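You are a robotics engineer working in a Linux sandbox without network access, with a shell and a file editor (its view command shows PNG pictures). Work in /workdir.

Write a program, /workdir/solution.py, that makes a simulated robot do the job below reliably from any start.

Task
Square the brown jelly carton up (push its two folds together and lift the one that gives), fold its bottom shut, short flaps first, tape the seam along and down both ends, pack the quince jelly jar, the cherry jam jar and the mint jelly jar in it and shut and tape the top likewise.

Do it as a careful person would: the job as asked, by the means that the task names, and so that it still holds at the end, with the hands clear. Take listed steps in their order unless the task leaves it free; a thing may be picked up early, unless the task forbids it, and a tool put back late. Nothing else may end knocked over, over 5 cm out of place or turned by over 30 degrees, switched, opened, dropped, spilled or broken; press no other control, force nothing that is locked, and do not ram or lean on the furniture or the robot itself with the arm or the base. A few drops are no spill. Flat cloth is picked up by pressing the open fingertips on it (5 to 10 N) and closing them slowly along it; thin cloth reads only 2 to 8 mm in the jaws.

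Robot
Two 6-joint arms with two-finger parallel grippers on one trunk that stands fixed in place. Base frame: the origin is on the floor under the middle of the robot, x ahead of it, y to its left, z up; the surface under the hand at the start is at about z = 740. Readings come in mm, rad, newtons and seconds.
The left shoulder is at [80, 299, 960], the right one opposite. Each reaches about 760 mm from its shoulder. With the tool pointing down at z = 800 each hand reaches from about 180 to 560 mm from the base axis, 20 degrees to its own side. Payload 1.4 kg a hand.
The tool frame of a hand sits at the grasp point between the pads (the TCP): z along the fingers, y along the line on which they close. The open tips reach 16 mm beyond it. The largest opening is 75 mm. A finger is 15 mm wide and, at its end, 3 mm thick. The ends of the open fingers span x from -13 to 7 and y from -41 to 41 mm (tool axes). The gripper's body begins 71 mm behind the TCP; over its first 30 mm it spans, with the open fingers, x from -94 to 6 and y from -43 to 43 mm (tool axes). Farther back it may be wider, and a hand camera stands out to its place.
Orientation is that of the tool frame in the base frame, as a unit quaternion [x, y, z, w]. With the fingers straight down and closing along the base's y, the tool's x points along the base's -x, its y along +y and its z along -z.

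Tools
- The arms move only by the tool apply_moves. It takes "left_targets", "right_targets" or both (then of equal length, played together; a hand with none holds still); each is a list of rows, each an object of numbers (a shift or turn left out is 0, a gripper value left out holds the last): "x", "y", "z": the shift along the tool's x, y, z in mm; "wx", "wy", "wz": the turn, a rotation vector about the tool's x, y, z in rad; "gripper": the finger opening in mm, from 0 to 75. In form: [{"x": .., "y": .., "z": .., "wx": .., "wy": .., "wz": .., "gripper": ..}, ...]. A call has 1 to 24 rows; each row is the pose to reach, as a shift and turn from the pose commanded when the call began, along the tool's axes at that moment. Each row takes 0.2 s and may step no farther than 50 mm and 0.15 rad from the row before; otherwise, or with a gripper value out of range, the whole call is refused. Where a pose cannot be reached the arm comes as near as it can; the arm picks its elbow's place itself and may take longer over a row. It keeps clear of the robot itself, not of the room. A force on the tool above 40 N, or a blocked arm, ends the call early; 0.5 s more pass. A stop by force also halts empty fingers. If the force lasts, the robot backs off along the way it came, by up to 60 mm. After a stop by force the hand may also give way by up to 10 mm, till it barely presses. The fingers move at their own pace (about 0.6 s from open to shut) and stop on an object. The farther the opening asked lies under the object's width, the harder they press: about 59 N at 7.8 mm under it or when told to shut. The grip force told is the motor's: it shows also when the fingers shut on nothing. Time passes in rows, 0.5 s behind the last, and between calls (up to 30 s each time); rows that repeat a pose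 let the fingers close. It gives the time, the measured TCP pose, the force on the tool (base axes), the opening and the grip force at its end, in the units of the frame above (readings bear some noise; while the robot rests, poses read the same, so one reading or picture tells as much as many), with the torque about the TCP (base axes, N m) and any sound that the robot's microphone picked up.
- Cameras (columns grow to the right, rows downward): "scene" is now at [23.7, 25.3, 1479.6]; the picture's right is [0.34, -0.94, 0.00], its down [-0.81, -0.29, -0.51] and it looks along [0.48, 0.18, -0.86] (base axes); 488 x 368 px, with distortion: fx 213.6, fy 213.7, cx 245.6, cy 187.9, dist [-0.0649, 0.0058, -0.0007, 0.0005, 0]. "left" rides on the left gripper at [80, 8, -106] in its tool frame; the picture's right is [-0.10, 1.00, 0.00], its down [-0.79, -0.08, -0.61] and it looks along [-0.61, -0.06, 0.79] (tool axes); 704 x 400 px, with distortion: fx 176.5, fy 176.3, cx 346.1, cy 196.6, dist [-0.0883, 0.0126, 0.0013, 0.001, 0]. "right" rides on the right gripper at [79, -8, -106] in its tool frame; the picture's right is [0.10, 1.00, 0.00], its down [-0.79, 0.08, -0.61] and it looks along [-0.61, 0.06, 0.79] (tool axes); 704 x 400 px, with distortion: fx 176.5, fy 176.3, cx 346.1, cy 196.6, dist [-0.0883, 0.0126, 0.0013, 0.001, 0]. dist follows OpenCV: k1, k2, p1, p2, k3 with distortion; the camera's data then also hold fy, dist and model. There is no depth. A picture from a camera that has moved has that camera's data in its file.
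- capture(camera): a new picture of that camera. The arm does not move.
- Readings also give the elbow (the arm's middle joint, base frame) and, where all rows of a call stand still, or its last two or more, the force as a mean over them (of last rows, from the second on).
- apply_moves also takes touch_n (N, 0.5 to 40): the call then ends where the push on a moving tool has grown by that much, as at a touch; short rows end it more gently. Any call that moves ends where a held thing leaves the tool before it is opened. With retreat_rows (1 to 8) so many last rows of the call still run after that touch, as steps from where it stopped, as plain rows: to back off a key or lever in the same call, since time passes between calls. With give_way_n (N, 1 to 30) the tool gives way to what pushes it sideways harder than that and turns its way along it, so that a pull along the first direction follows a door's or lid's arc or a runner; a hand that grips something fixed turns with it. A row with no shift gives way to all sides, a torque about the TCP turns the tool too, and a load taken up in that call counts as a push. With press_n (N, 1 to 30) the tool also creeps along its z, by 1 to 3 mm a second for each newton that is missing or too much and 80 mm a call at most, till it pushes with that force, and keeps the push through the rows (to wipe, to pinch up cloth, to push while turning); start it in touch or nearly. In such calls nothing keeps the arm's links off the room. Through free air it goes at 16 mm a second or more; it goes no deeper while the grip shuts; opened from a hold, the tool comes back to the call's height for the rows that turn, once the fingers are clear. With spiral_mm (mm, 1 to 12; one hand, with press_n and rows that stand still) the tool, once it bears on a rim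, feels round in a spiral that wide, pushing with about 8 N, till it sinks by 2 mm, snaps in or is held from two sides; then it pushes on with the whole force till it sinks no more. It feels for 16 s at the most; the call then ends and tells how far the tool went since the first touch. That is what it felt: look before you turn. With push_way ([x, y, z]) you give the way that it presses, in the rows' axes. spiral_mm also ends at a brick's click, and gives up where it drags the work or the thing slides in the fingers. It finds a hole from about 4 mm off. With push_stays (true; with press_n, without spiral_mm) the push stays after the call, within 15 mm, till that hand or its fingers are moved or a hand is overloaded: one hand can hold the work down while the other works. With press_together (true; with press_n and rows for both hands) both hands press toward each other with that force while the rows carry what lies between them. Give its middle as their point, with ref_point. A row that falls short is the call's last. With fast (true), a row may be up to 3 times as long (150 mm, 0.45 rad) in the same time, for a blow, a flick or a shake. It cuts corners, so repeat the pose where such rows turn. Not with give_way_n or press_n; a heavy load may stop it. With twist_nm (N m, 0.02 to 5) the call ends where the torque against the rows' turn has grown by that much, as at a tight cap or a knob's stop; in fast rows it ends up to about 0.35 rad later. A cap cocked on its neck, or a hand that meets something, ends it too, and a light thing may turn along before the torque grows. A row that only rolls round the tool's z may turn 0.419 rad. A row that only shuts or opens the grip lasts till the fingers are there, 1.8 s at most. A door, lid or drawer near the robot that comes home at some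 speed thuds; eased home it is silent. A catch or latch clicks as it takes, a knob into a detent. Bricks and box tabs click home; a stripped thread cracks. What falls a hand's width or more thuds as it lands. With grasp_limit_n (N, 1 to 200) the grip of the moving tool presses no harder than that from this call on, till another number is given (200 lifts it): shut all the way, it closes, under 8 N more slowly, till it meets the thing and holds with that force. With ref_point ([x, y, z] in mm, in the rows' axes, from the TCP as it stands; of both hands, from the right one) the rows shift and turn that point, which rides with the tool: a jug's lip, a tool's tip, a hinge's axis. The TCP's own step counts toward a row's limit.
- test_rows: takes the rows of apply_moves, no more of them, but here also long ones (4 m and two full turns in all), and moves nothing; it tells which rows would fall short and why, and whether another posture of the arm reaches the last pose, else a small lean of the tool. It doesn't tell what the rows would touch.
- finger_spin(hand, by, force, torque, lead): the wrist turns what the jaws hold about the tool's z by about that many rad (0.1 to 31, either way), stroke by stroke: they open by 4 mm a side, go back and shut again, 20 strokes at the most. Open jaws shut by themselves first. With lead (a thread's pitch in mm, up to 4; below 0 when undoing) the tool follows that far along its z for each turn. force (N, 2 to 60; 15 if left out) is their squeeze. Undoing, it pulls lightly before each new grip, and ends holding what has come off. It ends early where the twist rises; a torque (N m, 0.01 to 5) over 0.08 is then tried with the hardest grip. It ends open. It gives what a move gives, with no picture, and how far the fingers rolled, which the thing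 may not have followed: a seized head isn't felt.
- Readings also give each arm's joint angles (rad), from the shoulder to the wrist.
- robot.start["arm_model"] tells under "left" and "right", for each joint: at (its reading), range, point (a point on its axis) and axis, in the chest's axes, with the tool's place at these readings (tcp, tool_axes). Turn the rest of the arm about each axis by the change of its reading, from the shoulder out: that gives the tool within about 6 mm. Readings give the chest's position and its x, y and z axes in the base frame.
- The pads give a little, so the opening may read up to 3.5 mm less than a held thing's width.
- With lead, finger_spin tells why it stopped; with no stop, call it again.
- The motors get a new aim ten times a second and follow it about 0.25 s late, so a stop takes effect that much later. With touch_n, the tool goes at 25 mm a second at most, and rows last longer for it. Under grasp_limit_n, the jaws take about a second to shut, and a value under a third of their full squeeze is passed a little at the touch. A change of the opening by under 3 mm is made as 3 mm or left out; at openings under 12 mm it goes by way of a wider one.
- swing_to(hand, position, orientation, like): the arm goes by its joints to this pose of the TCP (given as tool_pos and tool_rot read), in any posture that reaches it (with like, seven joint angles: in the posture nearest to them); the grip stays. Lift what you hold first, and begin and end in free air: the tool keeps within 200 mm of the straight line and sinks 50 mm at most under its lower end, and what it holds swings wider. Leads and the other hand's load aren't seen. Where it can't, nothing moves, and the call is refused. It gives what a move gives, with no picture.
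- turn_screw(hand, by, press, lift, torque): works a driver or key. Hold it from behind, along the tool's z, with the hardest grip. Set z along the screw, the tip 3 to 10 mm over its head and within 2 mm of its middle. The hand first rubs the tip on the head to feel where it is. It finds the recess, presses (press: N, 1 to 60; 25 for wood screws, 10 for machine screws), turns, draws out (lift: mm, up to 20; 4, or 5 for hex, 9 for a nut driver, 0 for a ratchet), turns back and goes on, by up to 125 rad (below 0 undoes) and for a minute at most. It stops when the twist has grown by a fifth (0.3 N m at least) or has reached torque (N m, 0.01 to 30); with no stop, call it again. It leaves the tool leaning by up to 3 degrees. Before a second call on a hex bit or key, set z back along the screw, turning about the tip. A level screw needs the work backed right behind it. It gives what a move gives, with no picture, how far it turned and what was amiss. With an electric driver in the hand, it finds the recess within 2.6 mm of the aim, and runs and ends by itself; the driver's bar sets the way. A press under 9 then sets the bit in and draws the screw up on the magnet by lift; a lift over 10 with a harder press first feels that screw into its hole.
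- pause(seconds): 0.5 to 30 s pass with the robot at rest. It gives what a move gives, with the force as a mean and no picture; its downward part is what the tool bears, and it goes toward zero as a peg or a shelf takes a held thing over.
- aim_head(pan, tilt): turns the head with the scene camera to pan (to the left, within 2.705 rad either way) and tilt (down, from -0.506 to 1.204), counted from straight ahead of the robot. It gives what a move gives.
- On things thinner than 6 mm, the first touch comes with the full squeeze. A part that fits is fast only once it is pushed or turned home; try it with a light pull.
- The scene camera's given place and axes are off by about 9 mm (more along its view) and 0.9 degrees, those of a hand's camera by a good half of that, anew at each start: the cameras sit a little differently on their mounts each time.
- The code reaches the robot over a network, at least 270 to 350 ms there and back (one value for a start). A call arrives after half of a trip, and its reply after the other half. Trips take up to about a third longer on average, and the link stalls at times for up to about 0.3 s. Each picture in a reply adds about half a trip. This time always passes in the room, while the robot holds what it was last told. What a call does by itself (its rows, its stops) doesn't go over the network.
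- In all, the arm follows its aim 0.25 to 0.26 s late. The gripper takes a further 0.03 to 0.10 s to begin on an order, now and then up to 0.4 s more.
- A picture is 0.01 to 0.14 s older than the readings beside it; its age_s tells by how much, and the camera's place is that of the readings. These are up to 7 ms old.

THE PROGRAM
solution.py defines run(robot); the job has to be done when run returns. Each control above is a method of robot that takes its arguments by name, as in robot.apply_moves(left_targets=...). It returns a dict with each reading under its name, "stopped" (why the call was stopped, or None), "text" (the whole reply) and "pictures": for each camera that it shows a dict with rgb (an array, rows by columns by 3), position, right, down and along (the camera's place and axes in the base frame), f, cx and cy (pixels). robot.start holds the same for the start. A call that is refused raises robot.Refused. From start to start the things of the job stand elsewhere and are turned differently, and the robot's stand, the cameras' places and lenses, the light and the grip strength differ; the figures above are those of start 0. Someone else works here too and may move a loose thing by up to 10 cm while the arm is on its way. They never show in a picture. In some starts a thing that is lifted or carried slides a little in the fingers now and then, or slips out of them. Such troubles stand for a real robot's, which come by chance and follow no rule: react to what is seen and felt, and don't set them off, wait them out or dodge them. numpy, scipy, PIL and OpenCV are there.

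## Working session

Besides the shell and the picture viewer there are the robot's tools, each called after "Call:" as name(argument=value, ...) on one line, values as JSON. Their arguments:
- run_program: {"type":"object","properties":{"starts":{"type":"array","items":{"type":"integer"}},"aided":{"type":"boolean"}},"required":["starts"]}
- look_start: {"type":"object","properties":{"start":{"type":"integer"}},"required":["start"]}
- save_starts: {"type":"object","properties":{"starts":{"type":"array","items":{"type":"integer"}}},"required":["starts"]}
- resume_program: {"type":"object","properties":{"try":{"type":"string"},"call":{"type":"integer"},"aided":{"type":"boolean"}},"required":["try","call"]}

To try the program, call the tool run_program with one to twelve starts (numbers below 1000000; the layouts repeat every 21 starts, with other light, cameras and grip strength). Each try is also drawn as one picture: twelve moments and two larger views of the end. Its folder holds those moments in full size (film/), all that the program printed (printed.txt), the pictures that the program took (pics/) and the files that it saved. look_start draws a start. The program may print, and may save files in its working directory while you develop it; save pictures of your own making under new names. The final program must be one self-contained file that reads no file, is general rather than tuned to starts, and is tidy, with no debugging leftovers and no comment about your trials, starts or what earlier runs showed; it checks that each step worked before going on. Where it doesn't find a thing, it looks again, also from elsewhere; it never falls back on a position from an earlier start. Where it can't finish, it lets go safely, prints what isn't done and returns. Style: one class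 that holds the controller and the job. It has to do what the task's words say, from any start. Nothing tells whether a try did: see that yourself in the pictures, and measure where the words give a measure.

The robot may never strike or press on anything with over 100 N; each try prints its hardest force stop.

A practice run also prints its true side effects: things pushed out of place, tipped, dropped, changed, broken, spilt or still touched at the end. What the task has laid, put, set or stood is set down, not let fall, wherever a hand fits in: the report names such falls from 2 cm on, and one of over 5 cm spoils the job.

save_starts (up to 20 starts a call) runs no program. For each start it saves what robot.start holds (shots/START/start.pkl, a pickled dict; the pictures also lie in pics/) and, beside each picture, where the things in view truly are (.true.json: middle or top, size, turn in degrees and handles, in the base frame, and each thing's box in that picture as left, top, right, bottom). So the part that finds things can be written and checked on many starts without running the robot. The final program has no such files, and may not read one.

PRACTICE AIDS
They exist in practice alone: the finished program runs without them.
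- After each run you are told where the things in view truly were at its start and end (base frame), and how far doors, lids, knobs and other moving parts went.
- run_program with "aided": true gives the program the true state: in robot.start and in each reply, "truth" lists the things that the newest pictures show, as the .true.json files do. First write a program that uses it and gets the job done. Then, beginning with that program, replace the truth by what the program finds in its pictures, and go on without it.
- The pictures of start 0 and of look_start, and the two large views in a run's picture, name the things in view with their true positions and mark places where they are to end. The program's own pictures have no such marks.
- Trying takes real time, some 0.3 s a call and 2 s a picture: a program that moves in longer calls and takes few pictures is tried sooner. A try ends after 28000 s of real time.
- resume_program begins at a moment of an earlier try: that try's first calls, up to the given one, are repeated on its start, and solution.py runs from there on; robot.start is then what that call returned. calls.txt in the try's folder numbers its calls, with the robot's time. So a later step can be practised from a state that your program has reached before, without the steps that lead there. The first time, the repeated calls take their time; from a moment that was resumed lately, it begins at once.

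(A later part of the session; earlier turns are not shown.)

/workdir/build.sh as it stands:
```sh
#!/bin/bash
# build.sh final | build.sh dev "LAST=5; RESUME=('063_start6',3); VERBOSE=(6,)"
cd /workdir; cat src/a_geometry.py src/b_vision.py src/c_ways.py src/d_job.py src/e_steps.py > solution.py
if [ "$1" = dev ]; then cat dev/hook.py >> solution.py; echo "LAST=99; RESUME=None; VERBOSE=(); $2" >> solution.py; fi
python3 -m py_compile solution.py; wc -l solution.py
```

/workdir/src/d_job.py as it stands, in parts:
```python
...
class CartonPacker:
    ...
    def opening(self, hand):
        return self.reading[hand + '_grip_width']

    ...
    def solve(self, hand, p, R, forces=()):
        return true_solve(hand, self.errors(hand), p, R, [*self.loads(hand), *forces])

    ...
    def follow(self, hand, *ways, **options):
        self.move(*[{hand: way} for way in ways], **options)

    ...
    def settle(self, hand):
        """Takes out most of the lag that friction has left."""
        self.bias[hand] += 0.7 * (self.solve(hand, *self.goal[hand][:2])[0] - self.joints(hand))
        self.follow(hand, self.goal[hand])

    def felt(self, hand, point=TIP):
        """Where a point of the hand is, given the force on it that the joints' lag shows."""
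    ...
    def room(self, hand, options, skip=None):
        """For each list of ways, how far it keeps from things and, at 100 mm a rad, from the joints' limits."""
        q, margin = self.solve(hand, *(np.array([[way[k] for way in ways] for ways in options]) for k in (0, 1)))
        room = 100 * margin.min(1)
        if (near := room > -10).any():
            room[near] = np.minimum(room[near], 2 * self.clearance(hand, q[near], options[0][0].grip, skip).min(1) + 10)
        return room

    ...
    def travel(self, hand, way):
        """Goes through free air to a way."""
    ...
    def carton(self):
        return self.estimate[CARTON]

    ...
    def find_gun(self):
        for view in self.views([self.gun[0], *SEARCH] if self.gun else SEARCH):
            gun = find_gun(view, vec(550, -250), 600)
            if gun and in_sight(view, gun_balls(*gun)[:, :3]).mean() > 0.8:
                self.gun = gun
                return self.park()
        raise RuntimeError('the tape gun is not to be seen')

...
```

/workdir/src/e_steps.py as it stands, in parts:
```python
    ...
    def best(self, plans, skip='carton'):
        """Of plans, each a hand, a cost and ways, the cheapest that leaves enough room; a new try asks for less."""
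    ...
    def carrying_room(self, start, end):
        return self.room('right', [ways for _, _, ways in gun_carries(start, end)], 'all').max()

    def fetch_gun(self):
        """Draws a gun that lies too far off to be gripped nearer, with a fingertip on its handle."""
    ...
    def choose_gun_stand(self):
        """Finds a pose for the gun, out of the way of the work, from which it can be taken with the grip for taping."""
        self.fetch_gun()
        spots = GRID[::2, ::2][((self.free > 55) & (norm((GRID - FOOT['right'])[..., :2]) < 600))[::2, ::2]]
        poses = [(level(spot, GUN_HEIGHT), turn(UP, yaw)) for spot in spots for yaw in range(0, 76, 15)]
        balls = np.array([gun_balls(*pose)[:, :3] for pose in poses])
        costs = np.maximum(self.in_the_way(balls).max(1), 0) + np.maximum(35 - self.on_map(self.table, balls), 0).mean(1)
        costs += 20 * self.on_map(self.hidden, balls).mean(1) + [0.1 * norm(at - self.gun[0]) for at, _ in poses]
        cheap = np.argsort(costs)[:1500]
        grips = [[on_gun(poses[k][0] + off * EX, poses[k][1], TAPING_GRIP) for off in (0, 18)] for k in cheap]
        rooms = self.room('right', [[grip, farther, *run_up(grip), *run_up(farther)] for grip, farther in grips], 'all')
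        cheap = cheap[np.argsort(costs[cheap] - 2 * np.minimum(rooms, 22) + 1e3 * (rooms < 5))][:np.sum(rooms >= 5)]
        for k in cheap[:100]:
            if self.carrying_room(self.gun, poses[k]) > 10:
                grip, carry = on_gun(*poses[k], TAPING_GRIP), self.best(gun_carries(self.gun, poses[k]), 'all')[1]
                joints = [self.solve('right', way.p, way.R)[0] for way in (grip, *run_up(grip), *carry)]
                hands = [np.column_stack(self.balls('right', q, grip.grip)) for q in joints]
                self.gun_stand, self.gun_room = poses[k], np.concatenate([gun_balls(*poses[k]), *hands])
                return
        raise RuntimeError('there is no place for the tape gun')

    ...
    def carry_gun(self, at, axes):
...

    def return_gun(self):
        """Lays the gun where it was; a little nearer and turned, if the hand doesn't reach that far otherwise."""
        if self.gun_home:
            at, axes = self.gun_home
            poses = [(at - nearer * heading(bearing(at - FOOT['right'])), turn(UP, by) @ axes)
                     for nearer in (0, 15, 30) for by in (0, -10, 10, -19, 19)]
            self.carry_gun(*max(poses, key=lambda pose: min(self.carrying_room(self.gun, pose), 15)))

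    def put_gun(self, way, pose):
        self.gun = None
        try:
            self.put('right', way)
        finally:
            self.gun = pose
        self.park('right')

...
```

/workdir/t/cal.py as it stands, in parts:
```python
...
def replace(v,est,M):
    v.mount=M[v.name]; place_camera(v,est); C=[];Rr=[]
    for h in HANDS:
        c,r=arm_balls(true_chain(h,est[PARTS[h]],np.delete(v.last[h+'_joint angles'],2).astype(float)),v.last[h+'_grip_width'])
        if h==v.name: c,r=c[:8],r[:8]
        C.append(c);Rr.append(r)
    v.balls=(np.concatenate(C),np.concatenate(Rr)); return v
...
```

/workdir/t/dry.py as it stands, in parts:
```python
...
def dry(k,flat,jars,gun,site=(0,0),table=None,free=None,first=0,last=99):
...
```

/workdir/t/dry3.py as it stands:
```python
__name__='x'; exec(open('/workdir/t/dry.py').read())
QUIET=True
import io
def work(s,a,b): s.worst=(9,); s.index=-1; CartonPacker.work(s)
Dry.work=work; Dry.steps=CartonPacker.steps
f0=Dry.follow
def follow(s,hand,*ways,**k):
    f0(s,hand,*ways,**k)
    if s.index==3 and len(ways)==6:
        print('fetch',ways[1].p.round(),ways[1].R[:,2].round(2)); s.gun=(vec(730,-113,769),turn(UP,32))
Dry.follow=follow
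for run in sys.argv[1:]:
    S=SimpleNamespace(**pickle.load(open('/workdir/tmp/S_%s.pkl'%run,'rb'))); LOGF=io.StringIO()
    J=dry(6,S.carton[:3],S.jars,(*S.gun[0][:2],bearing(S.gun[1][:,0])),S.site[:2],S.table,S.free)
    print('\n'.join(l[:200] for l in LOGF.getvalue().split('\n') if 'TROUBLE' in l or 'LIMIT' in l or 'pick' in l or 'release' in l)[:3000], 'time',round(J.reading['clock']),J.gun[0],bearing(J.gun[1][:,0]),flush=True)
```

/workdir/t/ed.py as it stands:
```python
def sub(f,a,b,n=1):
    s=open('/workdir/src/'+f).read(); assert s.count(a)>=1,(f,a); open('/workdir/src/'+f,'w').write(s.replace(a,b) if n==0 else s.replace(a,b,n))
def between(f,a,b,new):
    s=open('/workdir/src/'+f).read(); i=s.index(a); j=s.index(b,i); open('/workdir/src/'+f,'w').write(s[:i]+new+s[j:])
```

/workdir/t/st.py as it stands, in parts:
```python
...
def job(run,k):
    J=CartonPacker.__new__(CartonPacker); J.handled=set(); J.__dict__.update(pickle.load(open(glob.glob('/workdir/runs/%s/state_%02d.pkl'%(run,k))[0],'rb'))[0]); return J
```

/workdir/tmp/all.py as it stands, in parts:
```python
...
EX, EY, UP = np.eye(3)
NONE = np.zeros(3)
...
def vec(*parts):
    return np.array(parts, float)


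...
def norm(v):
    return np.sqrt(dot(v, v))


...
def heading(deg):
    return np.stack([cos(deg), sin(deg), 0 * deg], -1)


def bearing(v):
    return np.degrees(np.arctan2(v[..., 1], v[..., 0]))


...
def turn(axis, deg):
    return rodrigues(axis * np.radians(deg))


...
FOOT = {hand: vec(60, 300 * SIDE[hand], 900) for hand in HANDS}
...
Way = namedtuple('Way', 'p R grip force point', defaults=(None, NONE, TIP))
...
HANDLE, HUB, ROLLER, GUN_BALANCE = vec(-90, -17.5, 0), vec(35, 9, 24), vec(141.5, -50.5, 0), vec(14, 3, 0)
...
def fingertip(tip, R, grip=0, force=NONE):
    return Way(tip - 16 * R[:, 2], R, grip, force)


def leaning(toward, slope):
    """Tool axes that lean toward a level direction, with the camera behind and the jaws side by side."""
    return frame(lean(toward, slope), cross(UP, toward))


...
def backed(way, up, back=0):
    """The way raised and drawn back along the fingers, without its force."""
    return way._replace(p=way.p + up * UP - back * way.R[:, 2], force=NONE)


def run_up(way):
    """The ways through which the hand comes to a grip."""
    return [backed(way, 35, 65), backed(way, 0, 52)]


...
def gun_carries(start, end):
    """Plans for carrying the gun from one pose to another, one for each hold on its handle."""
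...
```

```bash
cd /workdir && cat t/dry2.py | head -80; cat t/st.py; ls runs | tail -30
```

```text
__name__='x'; exec(open('/workdir/t/dry.py').read())
QUIET=True
import io
class Replay(Dry):
    """survey from recorded pictures"""
def setup(run):
    exec(open('/workdir/t/y1.py').read().split("if __name__")[0].replace("exec(open('/workdir/t/lib.py').read())",open('/workdir/t/lib.py').read().replace("exec(open('/workdir/src/a_geometry.py').read()); exec(open('/workdir/src/b_vision.py').read())","")),globals())
    D=load(run); M=mounts(D[0][2]); st,n=pickle.load(open('/workdir/runs/'+run+'/state_02.pkl','rb')); M.update(st['mounts']); V={}
    for m in range(n+7):
        name,kw,r=D[m]
        if 'left_tool_pos' in r: last=r
        if name=='capture' and m>=n-3 and (kw['camera'] not in V or m<=n):
            v=view_of(r['pictures'][kw['camera']],kw['camera'],last,M,st['estimate']); V[v.name]=v
            if v.name!='scene': v.q=np.delete(last[v.name+'_joint angles'],2); place_camera(v,st['estimate'])
    s3=pickle.load(open('/workdir/runs/'+run+'/state_03.pkl','rb'))[0]
    J=CartonPacker.__new__(CartonPacker); J.__dict__.update(s3); J.views=lambda t=():[V[c] for c in('scene','left','right')]; J.find_gun=lambda:0; jars=J.jars; J.jars={}; J.find_jars=lambda:J.jars.update(jars)
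    J.survey(); return J
ims=[]
for run in sys.argv[2:]:
    S=setup(run); print('####',run,'site',S.site)
    ims.append(cv2.resize(np.dstack([np.minimum(S.table, 255), 255*(S.free>50), 255 * (S.table > 0)]).astype(np.uint8)[::-1, ::-1],None,fx=2,fy=2,interpolation=0))
    if sys.argv[1]=='1':
        LOGF=io.StringIO(); Dev.work=CartonPacker.work; Dry.steps=CartonPacker.steps
        def work(s,a,b): s.worst=(9,); s.index=-1; CartonPacker.work(s)
        Dry.work=work
        J=dry(6,S.carton[:3],S.jars,(*S.gun[0][:2],bearing(S.gun[1][:,0])),S.site[:2],S.table,S.free)
        open('/workdir/tmp/dry_%s.txt'%run,'w').write(LOGF.getvalue())
        print('\n'.join(l[:200] for l in LOGF.getvalue().split('\n') if 'TROUBLE' in l or 'LIMIT' in l or 'pick' in l or 'release' in l), 'time',round(J.reading['clock']),flush=True)
sheet(ims,4)
import sys,types,pickle,glob
exec(''.join(open('/workdir/src/%s.py'%f).read() for f in 'a_geometry b_vision c_ways d_job e_steps'.split()))
sys.modules['waymod']=types.ModuleType('waymod'); sys.modules['waymod'].Way=Way
np.set_printoptions(precision=1,suppress=True,linewidth=190)
def job(run,k):
    J=CartonPacker.__new__(CartonPacker); J.handled=set(); J.__dict__.update(pickle.load(open(glob.glob('/workdir/runs/%s/state_%02d.pkl'%(run,k))[0],'rb'))[0]); return J
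073_start21
073_start27
073_start28
073_start29
073_start35
073_start36
073_start38
073_start39
073_start40
073_start41
073_start45
073_start54
077_start11
077_start2
077_start45
078_start39
079_start28
079_start41
079_start64
079_start65
079_start66
079_start67
079_start68
079_start72
079_start74
079_start75
079_start76
079_start79
080_start41
081_start41
```

```bash
cd /workdir && cat > tmp/e.py <<'EOF'
exec(open('/workdir/t/ed.py').read())
between('e_steps.py','    def fetch_gun(self):','    def choose_gun_stand(self):','''    def fetch_gun(self):
        """Draws a gun that lies too far off for a square grip nearer, pinching the end of its handle askew."""
        for _ in range(3):
            self.find_gun()
            at, axes = self.gun
            if self.carrying_room(self.gun, self.gun) > 10:
                return
            end, plans = at + axes @ vec(-130, HANDLE[1], 5), []
            for slope, skew in product((40, 45, 50, 55), range(-40, 41, 10)):
                grip = Way(end, leaning(turn(UP, skew) @ axes[:, 0], slope), 75)
                drawn = grip._replace(p=end - 110 * heading(bearing(end - FOOT['right'])))
                plans.append(('right', abs(skew) / 2, [grip, drawn, *run_up(grip), *run_up(drawn)]))
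            grip, drawn = self.best(plans, 'gun')[1][:2]
            self.travel('right', run_up(grip)[0])
            self.close_on('right', grip, 15)
            self.follow('right', drawn._replace(grip=0), step=12)
            self.follow('right', drawn, drawn, *run_up(drawn)[::-1], step=15, grasp_limit_n=200)
        raise RuntimeError('the tape gun does not come nearer')

''')
between('d_job.py','    def pick(self, hand','        if abs(self.opening(hand) - width)','''    def close_on(self, hand, way, squeeze):
        self.follow(hand, run_up(way)[1], step=15)
        self.settle(hand)
        self.follow(hand, way, step=11)
        if norm(self.felt(hand, NONE) - way.p) > 18:
            raise RuntimeError('something blocks the fingers')
        self.follow(hand, *[way._replace(grip=0)] * 2, grasp_limit_n=squeeze)

    def pick(self, hand, way, squeeze, width, balls, weight, balance):
        """Goes to a grip, closes on a thing of the given width and lifts it."""
        self.close_on(hand, way, squeeze)
''')
EOF
python3 tmp/e.py && cat > tmp/f.py <<'EOF'
exec(open('/workdir/t/st.py').read())
for run in ('077_start2','079_start65'):
    J=job(run,3); at,axes=J.gun; print(run,at,bearing(axes[:,0]),J.jars, J.carton[:3])
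    for place in (-130,-138):
      end=at + axes @ vec(place, HANDLE[1], 5)
      for slope in (40,45,50,55):
        row=[]
        for skew in range(-50,1,10):
            grip = Way(end, leaning(turn(UP, skew) @ axes[:, 0], slope), 75)
            drawn = grip._replace(p=end - 110 * heading(bearing(end - FOOT['right'])))
            row.append('%5.0f/%3.0f'%(J.room('right',[[grip, drawn, *run_up(grip), *run_up(drawn)]],'gun')[0],100*J.solve('right',grip.p,grip.R)[1]))
        print(place,slope,*row)
    print('return', [round(J.carrying_room((at-100*EX,turn(UP,30)),(at - n * heading(bearing(at - FOOT['right'])), turn(UP, by) @ axes))) for n in (0,15,30) for by in (0,-10,-19)])
EOF
python3 tmp/f.py; cat t/dry.py
```

```text
077_start2 [796.9 -53.  769. ] 57.0 {'quince': array([321.8, 108.5, 812. ]), 'cherry': array([422. , 431.9, 812. ]), 'mint': array([631.8, -56.1, 812. ])} [496.6 126.5 -62.5]
-130 40   -34/-34   -35/-35   -39/-39   -46/-46   -57/-57   -72/-72
-130 45   -16/-16   -16/-16   -21/-21   -29/-29   -42/-42   -59/-59
-130 50     6/  6     6/  6    -4/ -4   -14/-14   -28/-28   -46/-46
-130 55    20/ 22    20/ 22    16/ 16     6/  6   -14/-14   -34/-34
-138 40   -29/-29   -29/-29   -33/-33   -41/-41   -52/-52   -67/-67
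-138 45   -10/-10   -11/-11   -16/-16   -24/-24   -37/-37   -54/-54
-138 50    12/ 12    11/ 11     6/  6    -9/ -9   -23/-23   -42/-42
-138 55    20/ 28    20/ 27    20/ 21    11/ 11   -10/-10   -30/-30
return [-61, -27, -2, -47, -12, 18, -32, 8, 32]
079_start65 [800.5 -50.3 769. ] 55.5 {'quince': array([322.6, 112. , 812. ]), 'cherry': array([421.9, 436.9, 812. ]), 'mint': array([632.9, -53. , 812. ])} [497.5 129.8 -62.5]
-130 40   -35/-35   -35/-35   -39/-39   -45/-45   -56/-56   -70/-70
-130 45   -17/-17   -17/-17   -21/-21   -28/-28   -40/-40   -56/-56
-130 50     5/  5     5/  5    -4/ -4   -12/-12   -26/-26   -43/-43
-130 55    20/ 21    20/ 21    17/ 17     7/  7   -12/-12   -31/-31
-138 40   -30/-30   -30/-30   -33/-33   -40/-40   -51/-51   -65/-65
-138 45   -11/-11   -11/-11   -15/-15   -23/-23   -35/-35   -52/-52
-138 50    11/ 11    11/ 11     7/  7    -7/ -7   -21/-21   -39/-39
-138 55    20/ 27    20/ 27    20/ 22    12/ 12    -7/ -7   -27/-27
return [-59, -26, -2, -45, -11, 17, -30, 9, 32]
import os,sys,pickle,json
os.chdir('/workdir/tmp')
ALL=''.join(open('/workdir/src/%s.py'%f).read() for f in 'a_geometry b_vision c_ways d_job e_steps'.split()); open('all.py','w').write(ALL); exec(compile(ALL,'/workdir/tmp/all.py','exec'))
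exec(compile(open('/workdir/dev/hook.py').read(),'hook','exec')); VERBOSE=(); LOGF=sys.stdout
class Fake:
    Refused=ValueError
    def __init__(s,k):
        s.start=pickle.load(open('/workdir/shots/%d/start.pkl'%min(k,19),'rb')); s.r={k:v for k,v in s.start.items() if k!='pictures'}; s.r['text']=''; s.r['stopped']=None; s.n=0; s.truth=[]
    def apply_moves(s,**kw):
        s.n+=1; s.r=dict(s.r); J=s.job
        for h in HANDS:
            rows=kw.get(h+'_targets')
            if not rows: continue
            a=np.array([[0]*6]+[[r[k] for k in('x','y','z','wx','wy','wz')] for r in rows]); R=rodrigues(a[:,3:])
            assert norm(np.diff(a[:,:3],axis=0)).max()<50 and angle_between(R[1:],R[:-1]).max()<.15
            q=J.command[h].copy()
            for _ in range(3): q=J.command[h]+torques(h,q,J.loads(h)+[(J.goal[h].point,-J.goal[h].force)])/STIFFNESS
            s.r[h+'_joint angles']=np.insert(q,2,0)
            for r in rows:
                if 'gripper' in r: s.r[h+'_grip_width']=max(r['gripper'],{35:52,200:22}.get(kw.get('grasp_limit_n'),0) if J.picking else 0)
        s.r['clock']+=0.2*len(a)+0.7; return s.r
    def pause(s,seconds): return s.r
    def swing_to(s,**k): return s.r
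    def aim_head(s,**k): return s.r
LOW=np.full(GRID.shape[:2]+(30,),2000.)
class Dry(Dev):
    picking=False; record=True
    def look(s,name): return SimpleNamespace(name=name)
    def fit(s,v,stance,state): return 1,stance,state
    def gun_shift(s): return NONE
    def locate(s): s.guesses=[]
    def count_as_packed(s,name,views):
        if name in s.jars: return False
        s.packed[name]=0; return True
    def confirm(s): pass
    def orient(s): pass
    def find_jars(s): pass
    def find_gun(s): pass
    def read_flaps(s,flaps,a,b): return np.full(len(flaps),90)
    def pick(s,hand,way,*a):
        s.picking=True; Dev.pick(s,hand,way,*a); s.picking=False
    def note(s,hand,q):
        c,r=s.balls(hand,q,s.opening(hand))
        if s.index in RECORD:
            for p,rr in zip(c,r):
                if p[2]-rr<840:
                    dd=np.maximum(norm((GRID-p)[...,:2])-27,0); LOW[...,s.index]=np.minimum(LOW[...,s.index],np.where(dd<rr,p[2]-np.sqrt(np.maximum(rr*rr-dd*dd,0)),2000))
        if s.index in RECORD:
            g=(ball_distance(s.things(),c)-r).min()
            if g<s.near[0]: s.near=(g,hand,chain(hand,q)[0])
    def aim(s,hand,q,forces=()):
        s.note(hand,q); return Dev.aim(s,hand,q,forces)
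    def attempt(s,step,*a):
        s.near=(99,); s.index+=1; name=CartonPacker.steps(s)[s.index][0]; t=s.reading['clock']; c=time.process_time()
        if step.__name__ in('find_flat_carton','calibrate','survey'): s.park(); return
        r=CartonPacker.attempt(s,s.logged(step),*a)
        if s.index==3: print('stand',s.gun_stand and (s.gun_stand[0],bearing(s.gun_stand[1][:,0]).round()))
        if s.near[0]<5 or not QUIET: print('== %d %s %.0fs cpu %.1f'%(s.index,name,s.reading['clock']-t,time.process_time()-c),s.near if s.near[0]<15 else '')
        return r
RECORD=(7,8,9,11,15); QUIET=False
def dry(k,flat,jars,gun,site=(0,0),table=None,free=None,first=0,last=99):
    F=Fake(k); J=F.job=Dry(F)
    J.estimate[CARTON]=np.r_[flat,2,np.zeros(8)]; J.jars={n:level(p,JAR_TOP) for n,p in jars.items()}; J.gun=J.gun_home=(level(gun,GUN_HEIGHT),turn(UP,gun[2]))
    J.site=vec(*site,0); J.hidden=np.zeros(GRID.shape[:2],bool); J.floor=TABLE
    x,y,_=np.moveaxis(GRID,-1,0); J.table=np.clip(np.min([x-180,950-x,700-abs(y-min(0,gun[1]+400))],0),0,None) if table is None else table; J.free=J.table if free is None else free
    globals()['find_jars']=lambda v,m,h:[SimpleNamespace(at=a,score=1) for a in J.jars.values()]
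    globals()['find_gun']=lambda v,m,h:[SimpleNamespace(at=J.gun[0],axes=J.gun[1])]
    globals()['taped']=lambda *a:1
    J.work(first,last); return J
if __name__=='__main__':
    J=dry(6,(460,-47,-104),dict(quince=(517,249),cherry=(635,-6),mint=(336,-267)),(539,-406,10))
    print(J.reading['clock']); pickle.dump(LOW,open('low.pkl','wb'))
```

```bash
cd /workdir && cat > tmp/e.py <<'EOF'
exec(open('/workdir/t/ed.py').read())
sub('e_steps.py','vec(-130, HANDLE[1], 5)','vec(-134, HANDLE[1], 5)')
sub('e_steps.py','product((40, 45, 50, 55), range(-40, 41, 10))','product((45, 50, 55), range(-40, 41, 10))')
s=open('/workdir/t/dry.py').read()
s=s.replace("s.r['clock']+=0.2*len(a)+0.7; return s.r","s.r['clock']+=0.2*len(a)+0.7; s.r['heard']='rip snap'; s.r['left_finger_force']=s.r['right_finger_force']=30; return s.r")
s=s.replace("lambda v,m,h:[SimpleNamespace(at=J.gun[0],axes=J.gun[1])]","lambda v,m,h:J.gun")
open('/workdir/t/dry.py','w').write(s)
s=open('/workdir/t/dry3.py').read()
s=s.replace("len(ways)==6","len(ways)==4")
open('/workdir/t/dry3.py','w').write(s)
EOF
python3 tmp/e.py; (timeout 500 python3 t/dry3.py 077_start2 2>&1 | cut -c1-150 | tail -32) & (timeout 500 python3 t/dryall.py 6 12 20 2>&1 | tail -20 | cut -c1-200); wait
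```

```text
fetch [ 630. -195.  774.] [ 0.7  0.4 -0.6]
stand (array([ 600., -300.,  769.]), np.float64(60.0))
Not done: shut and tape the bottom (a pose is out of reach); turn the carton upright; pack the quince jar; pack the cherry jar; pack the mint jar; fol
  #12 pick left [321.8 108.5 785. ] z [0.0, -0.0, -1.0] | 
  #18 release left [320. 560. 785.] width 52
  #25 pick left [422.  431.9 785. ] z [0.0, 0.0, -1.0] | 
  #31 release left [240. 640. 785.] width 52
  #37 pick left [631.8 -56.1 794.6] z [0.63, -0.39, -0.67] | 
  #43 release left [440.  540.  794.6] width 52
  #63 pick right [ 675.7 -167.6  764. ] z [0.6, 0.37, -0.71] | 
  #69 release right [ 577.7 -373.7  764. ] width 22
  #141 pick right [ 590.2 -352.1  764. ] z [0.17, 0.3, -0.94] | 
TROUBLE #169 a pose is out of reach ['seal:1948', 'tape:2005', 'follow:8', 'follow:962', 'move:955']
  #175 release right [ 590.2 -352.1  764. ] width 22
  #198 pick right [ 590.2 -352.1  764. ] z [0.17, 0.3, -0.94] | 
TROUBLE #226 a pose is out of reach ['seal:1948', 'tape:2005', 'follow:8', 'follow:962', 'move:955']
  #232 release right [ 590.2 -352.1  764. ] width 22
  #255 pick right [ 590.2 -352.1  764. ] z [0.17, 0.3, -0.94] | 
TROUBLE #283 a pose is out of reach ['seal:1948', 'tape:2005', 'follow:8', 'follow:962', 'move:955']
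  #289 release right [ 590.2 -352.1  764. ] width 22
  #312 pick right [ 590.2 -352.1  764. ] z [0.17, 0.3, -0.94] | 
TROUBLE #340 a pose is out of reach ['seal:1948', 'tape:2005', 'follow:8', 'follow:962', 'move:955']
  #346 release right [ 590.2 -352.1  764. ] width 22
  #369 pick right [ 590.2 -352.1  764. ] z [0.17, 0.3, -0.94] | 
TROUBLE #397 a pose is out of reach ['seal:1948', 'tape:2005', 'follow:8', 'follow:962', 'move:955']
  #402 release right [ 590.2 -352.1  764. ] width 22
TROUBLE #407 no hand reaches there ['return_gun:1929', 'carry_gun:1918', 'best:1577']
TROUBLE #408 no hand reaches there ['return_gun:1929', 'carry_gun:1918', 'best:1577']
TROUBLE #409 no hand reaches there ['return_gun:1929', 'carry_gun:1918', 'best:1577']
TROUBLE #410 no hand reaches there ['return_gun:1929', 'carry_gun:1918', 'best:1577']
TROUBLE #411 no hand reaches there ['return_gun:1929', 'carry_gun:1918', 'best:1577'] time 944 [ 600. -300.  769.] 59.99999999999999
TROUBLE #383 a pose is out of reach ['seal:1948', 'tape:2005', 'follow:962', 'move:955']
  LIMIT -0.09 left 3 [ 456.4  103.5 1015.4] time 913
#### 12 [452.4 -10.1 163. ] {'quince': [760.0, 237.0], 'cherry': [544.0, 261.0], 'mint': [490.0, -302.0]} (539, -506) 10
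stand (array([ 500., -520.,  769.]), np.float64(45.0))
Not done shut and tape the bottom a pose is out of reach
TROUBLE #151 a pose is out of reach ['seal:1948', 'tape:2005', 'follow:962', 'move:955']
  LIMIT -0.09 left 3 [ 456.4  103.5 1015.4]
TROUBLE #208 a pose is out of reach ['seal:1948', 'tape:2005', 'follow:962', 'move:955']
  LIMIT -0.09 left 3 [ 456.4  103.5 1015.4]
TROUBLE #265 a pose is out of reach ['seal:1948', 'tape:2005', 'follow:962', 'move:955']
  LIMIT -0.09 left 3 [ 456.4  103.5 1015.4]
TROUBLE #322 a pose is out of reach ['seal:1948', 'tape:2005', 'follow:962', 'move:955']
  LIMIT -0.09 left 3 [ 456.4  103.5 1015.4]
TROUBLE #379 a pose is out of reach ['seal:1948', 'tape:2005', 'follow:962', 'move:955']
  LIMIT -0.09 left 3 [ 456.4  103.5 1015.4] time 907
Traceback (most recent call last):
  File "/workdir/t/dryall.py", line 8, in <module>
    for t in json.load(open('/workdir/shots/%d/pics/000_%s.true.json'%(k,cam)))['things']: T[t['name']]=t
                       ~~~~^^^^^^^^^^^^^^^^^^^^^^^^^^^^^^^^^^^^^^^^^^^^^^^^^^^
FileNotFoundError: [Errno 2] No such file or directory: '/workdir/shots/20/pics/000_scene.true.json'
```

```bash
cd /workdir && diff src_078/e_steps.py src/e_steps.py | grep -n -A3 -B3 "beside(30)"; cat > tmp/f.py <<'EOF'
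exec(open('/workdir/t/st.py').read())
J=job('077_start2',3); at,axes=J.gun
st=(vec(600,-300,769),turn(UP,60))
for n,by in ((30,-19),(15,-19),(30,-10)):
    pose=(at - n * heading(bearing(at - FOOT['right'])), turn(UP, by) @ axes)
    for nm,(a,b) in dict(home=(pose,pose),stand=(st,st),both=(st,pose)).items():
        P=gun_carries(a,b); r=J.room('right',[w for _,_,w in P],'all')
        print(n,by,nm,[(round(((w[0].p-a[0])@a[1])[0]),round(np.degrees(np.arcsin((a[1].T@w[0].R)[0,2]))),round(x)) for x,(_,_,w) in zip(r,P) if x>0 and (nm!='stand' or abs(w[0].R[2,2])<.8)])
EOF
python3 tmp/f.py
```

```text
159----
160->                 if tilt > 30 or 'snap' not in self.heard:
161-610c646
162:<             self.follow('left', beside(0), beside(30))
163----
164:>             self.follow('left', beside(0), beside(30), backed(beside(30), 30, 60))
165-615c651
166-<         self.put_gun(on_gun(*origin, TAPING_GRIP), origin)
167----
30 -19 home [(-100, 45, 10), (-125, 38, 8), (-125, 45, 32)]
30 -19 stand [(-50, 38, 30), (-50, 38, 13), (-50, 45, 32), (-75, 38, 30), (-75, 45, 27)]
30 -19 both []
15 -19 home [(-125, 45, 18)]
15 -19 stand [(-50, 38, 30), (-50, 38, 13), (-50, 45, 32), (-75, 38, 30), (-75, 45, 27)]
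15 -19 both []
30 -10 home [(-125, 45, 8)]
30 -10 stand [(-50, 38, 30), (-50, 38, 13), (-50, 45, 32), (-75, 38, 30), (-75, 45, 27)]
30 -10 both []
```

```bash
cd /workdir && cat > tmp/f.py <<'EOF'
exec(open('/workdir/t/st.py').read())
for mid in (vec(437,10,866),vec(420,-10,866),vec(417,30,866),vec(450,10,792)):
    top=mid+52*UP; d=heading(150); i=heading(240)
    def beside(up): return fingertip(top + (2.5 + up) * UP - 52 * i + 20 * d, leaning(heading(-105), 45), 0)
    print([round(100*solve('left',*backed(beside(a),b,c)[:2])[1]) for a,b,c in ((0,0,0),(30,0,0),(30,30,60),(30,0,60),(45,0,0),(30,0,30),(60,0,0))])
EOF
python3 tmp/f.py; grep -n "TROUBLE\|!!" runs/08[01]_start41/log.txt | cut -c1-220 | head -20
```

```text
[34, 22, -30, -9, 16, 7, 9]
[43, 32, -14, 2, 26, 18, 19]
[37, 25, -20, -5, 19, 11, 13]
[55, 45, 6, 18, 40, 32, 35]
```

```bash
cd /workdir && cat > tmp/e.py <<'EOF'
exec(open('/workdir/t/ed.py').read())
sub('e_steps.py',"beside(0), beside(30), backed(beside(30), 30, 60))","beside(0), beside(45))")
between('e_steps.py','    def return_gun(self):','    def put_gun(','''    def home_pose(self, start=None):
        """Where the gun lay at first; a little nearer and turned, if the hand doesn't reach that far otherwise."""
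        at, axes = self.gun_home
        poses = [(at - nearer * heading(bearing(at - FOOT['right'])), turn(UP, by) @ axes)
                 for nearer in (0, 15, 30) for by in (0, -10, 10, -19, 19)]
        return max(poses, key=lambda pose: min(self.carrying_room(start or pose, pose), 15))

    def return_gun(self):
        if self.gun_room is not None:
            self.carry_gun(*self.home_pose(self.gun))

''')
sub('e_steps.py',"""        for k in cheap[:100]:
            if self.carrying_room(self.gun, poses[k]) > 10:""","""        home = self.home_pose()
        for k in cheap[:300]:
            if all(self.carrying_room(pose, poses[k]) > 10 for pose in (self.gun, home)):""")
EOF
python3 tmp/e.py; (timeout 550 python3 t/dry3.py 077_start2 2>&1 | cut -c1-150 | tail -32) & (timeout 550 python3 t/dryall.py 6 12 2>&1 | tail -20 | cut -c1-200); wait
```

```text
fetch [ 630. -195.  774.] [ 0.7  0.4 -0.6]
stand (array([ 620., -260.,  769.]), np.float64(60.0))
  #12 pick left [321.8 108.5 785. ] z [0.0, -0.0, -1.0] | 
  #18 release left [320. 560. 785.] width 52
  #25 pick left [422.  431.9 785. ] z [0.0, 0.0, -1.0] | 
  #31 release left [240. 640. 785.] width 52
  #37 pick left [631.8 -56.1 794.6] z [0.63, -0.39, -0.67] | 
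  #43 release left [440.  540.  794.6] width 52
  #63 pick right [ 675.7 -167.6  764. ] z [0.6, 0.37, -0.71] | 
  #69 release right [ 597.7 -333.7  764. ] width 22
  #141 pick right [ 610.2 -312.1  764. ] z [0.17, 0.3, -0.94] | 
  #174 release right [ 610.2 -312.1  764. ] width 22
  #204 pick left [320. 560. 808.] z [-0.17, 0.04, -0.98] | 
  #213 release left [269.  43. 814.] width 52
  #220 pick left [240. 640. 808.] z [-0.06, -0.03, -1.0] | 
  #229 release left [299.  -4. 814.] width 52
  #236 pick left [440. 540. 808.] z [0.0, -0.0, -1.0] | 
  #245 release left [349.  38. 811.] width 52
  #301 pick right [ 610.2 -312.1  764. ] z [0.17, 0.3, -0.94] | 
  #333 release right [ 610.2 -312.1  764. ] width 22
  #343 pick right [ 572.7 -377.   764. ] z [0.35, 0.61, -0.71] | 
  #349 release right [ 680.7 -153.3  764. ] width 22 time 811 [768.4 -62.5 769. ] 38.0
#### 6 [ 459.5  -47.4 -104. ] {'quince': [517.0, 249.0], 'cherry': [635.0, -6.0], 'mint': [336.0, -267.0]} [539.0, -406.0, 769.0] 10.0
stand (array([ 460., -520.,  769.]), np.float64(30.0))
 time 776
#### 12 [452.4 -10.1 163. ] {'quince': [760.0, 237.0], 'cherry': [544.0, 261.0], 'mint': [490.0, -302.0]} (539, -506) 10
stand (array([ 500., -520.,  769.]), np.float64(45.0))
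 time 799
```

```bash
cd /workdir && sed -i 's/        if self.gun_room is not None:/        if self.gun_home:/' src/e_steps.py && rm -rf src_082 && cp -r src src_082 && ./build.sh dev "VERBOSE=(3,7,10,16)" && df -h /workdir | tail -1 && du -sh runs
```

```text
2241 solution.py
/dev/vda        252G   11G   72G  13% /
8.0G	runs
```

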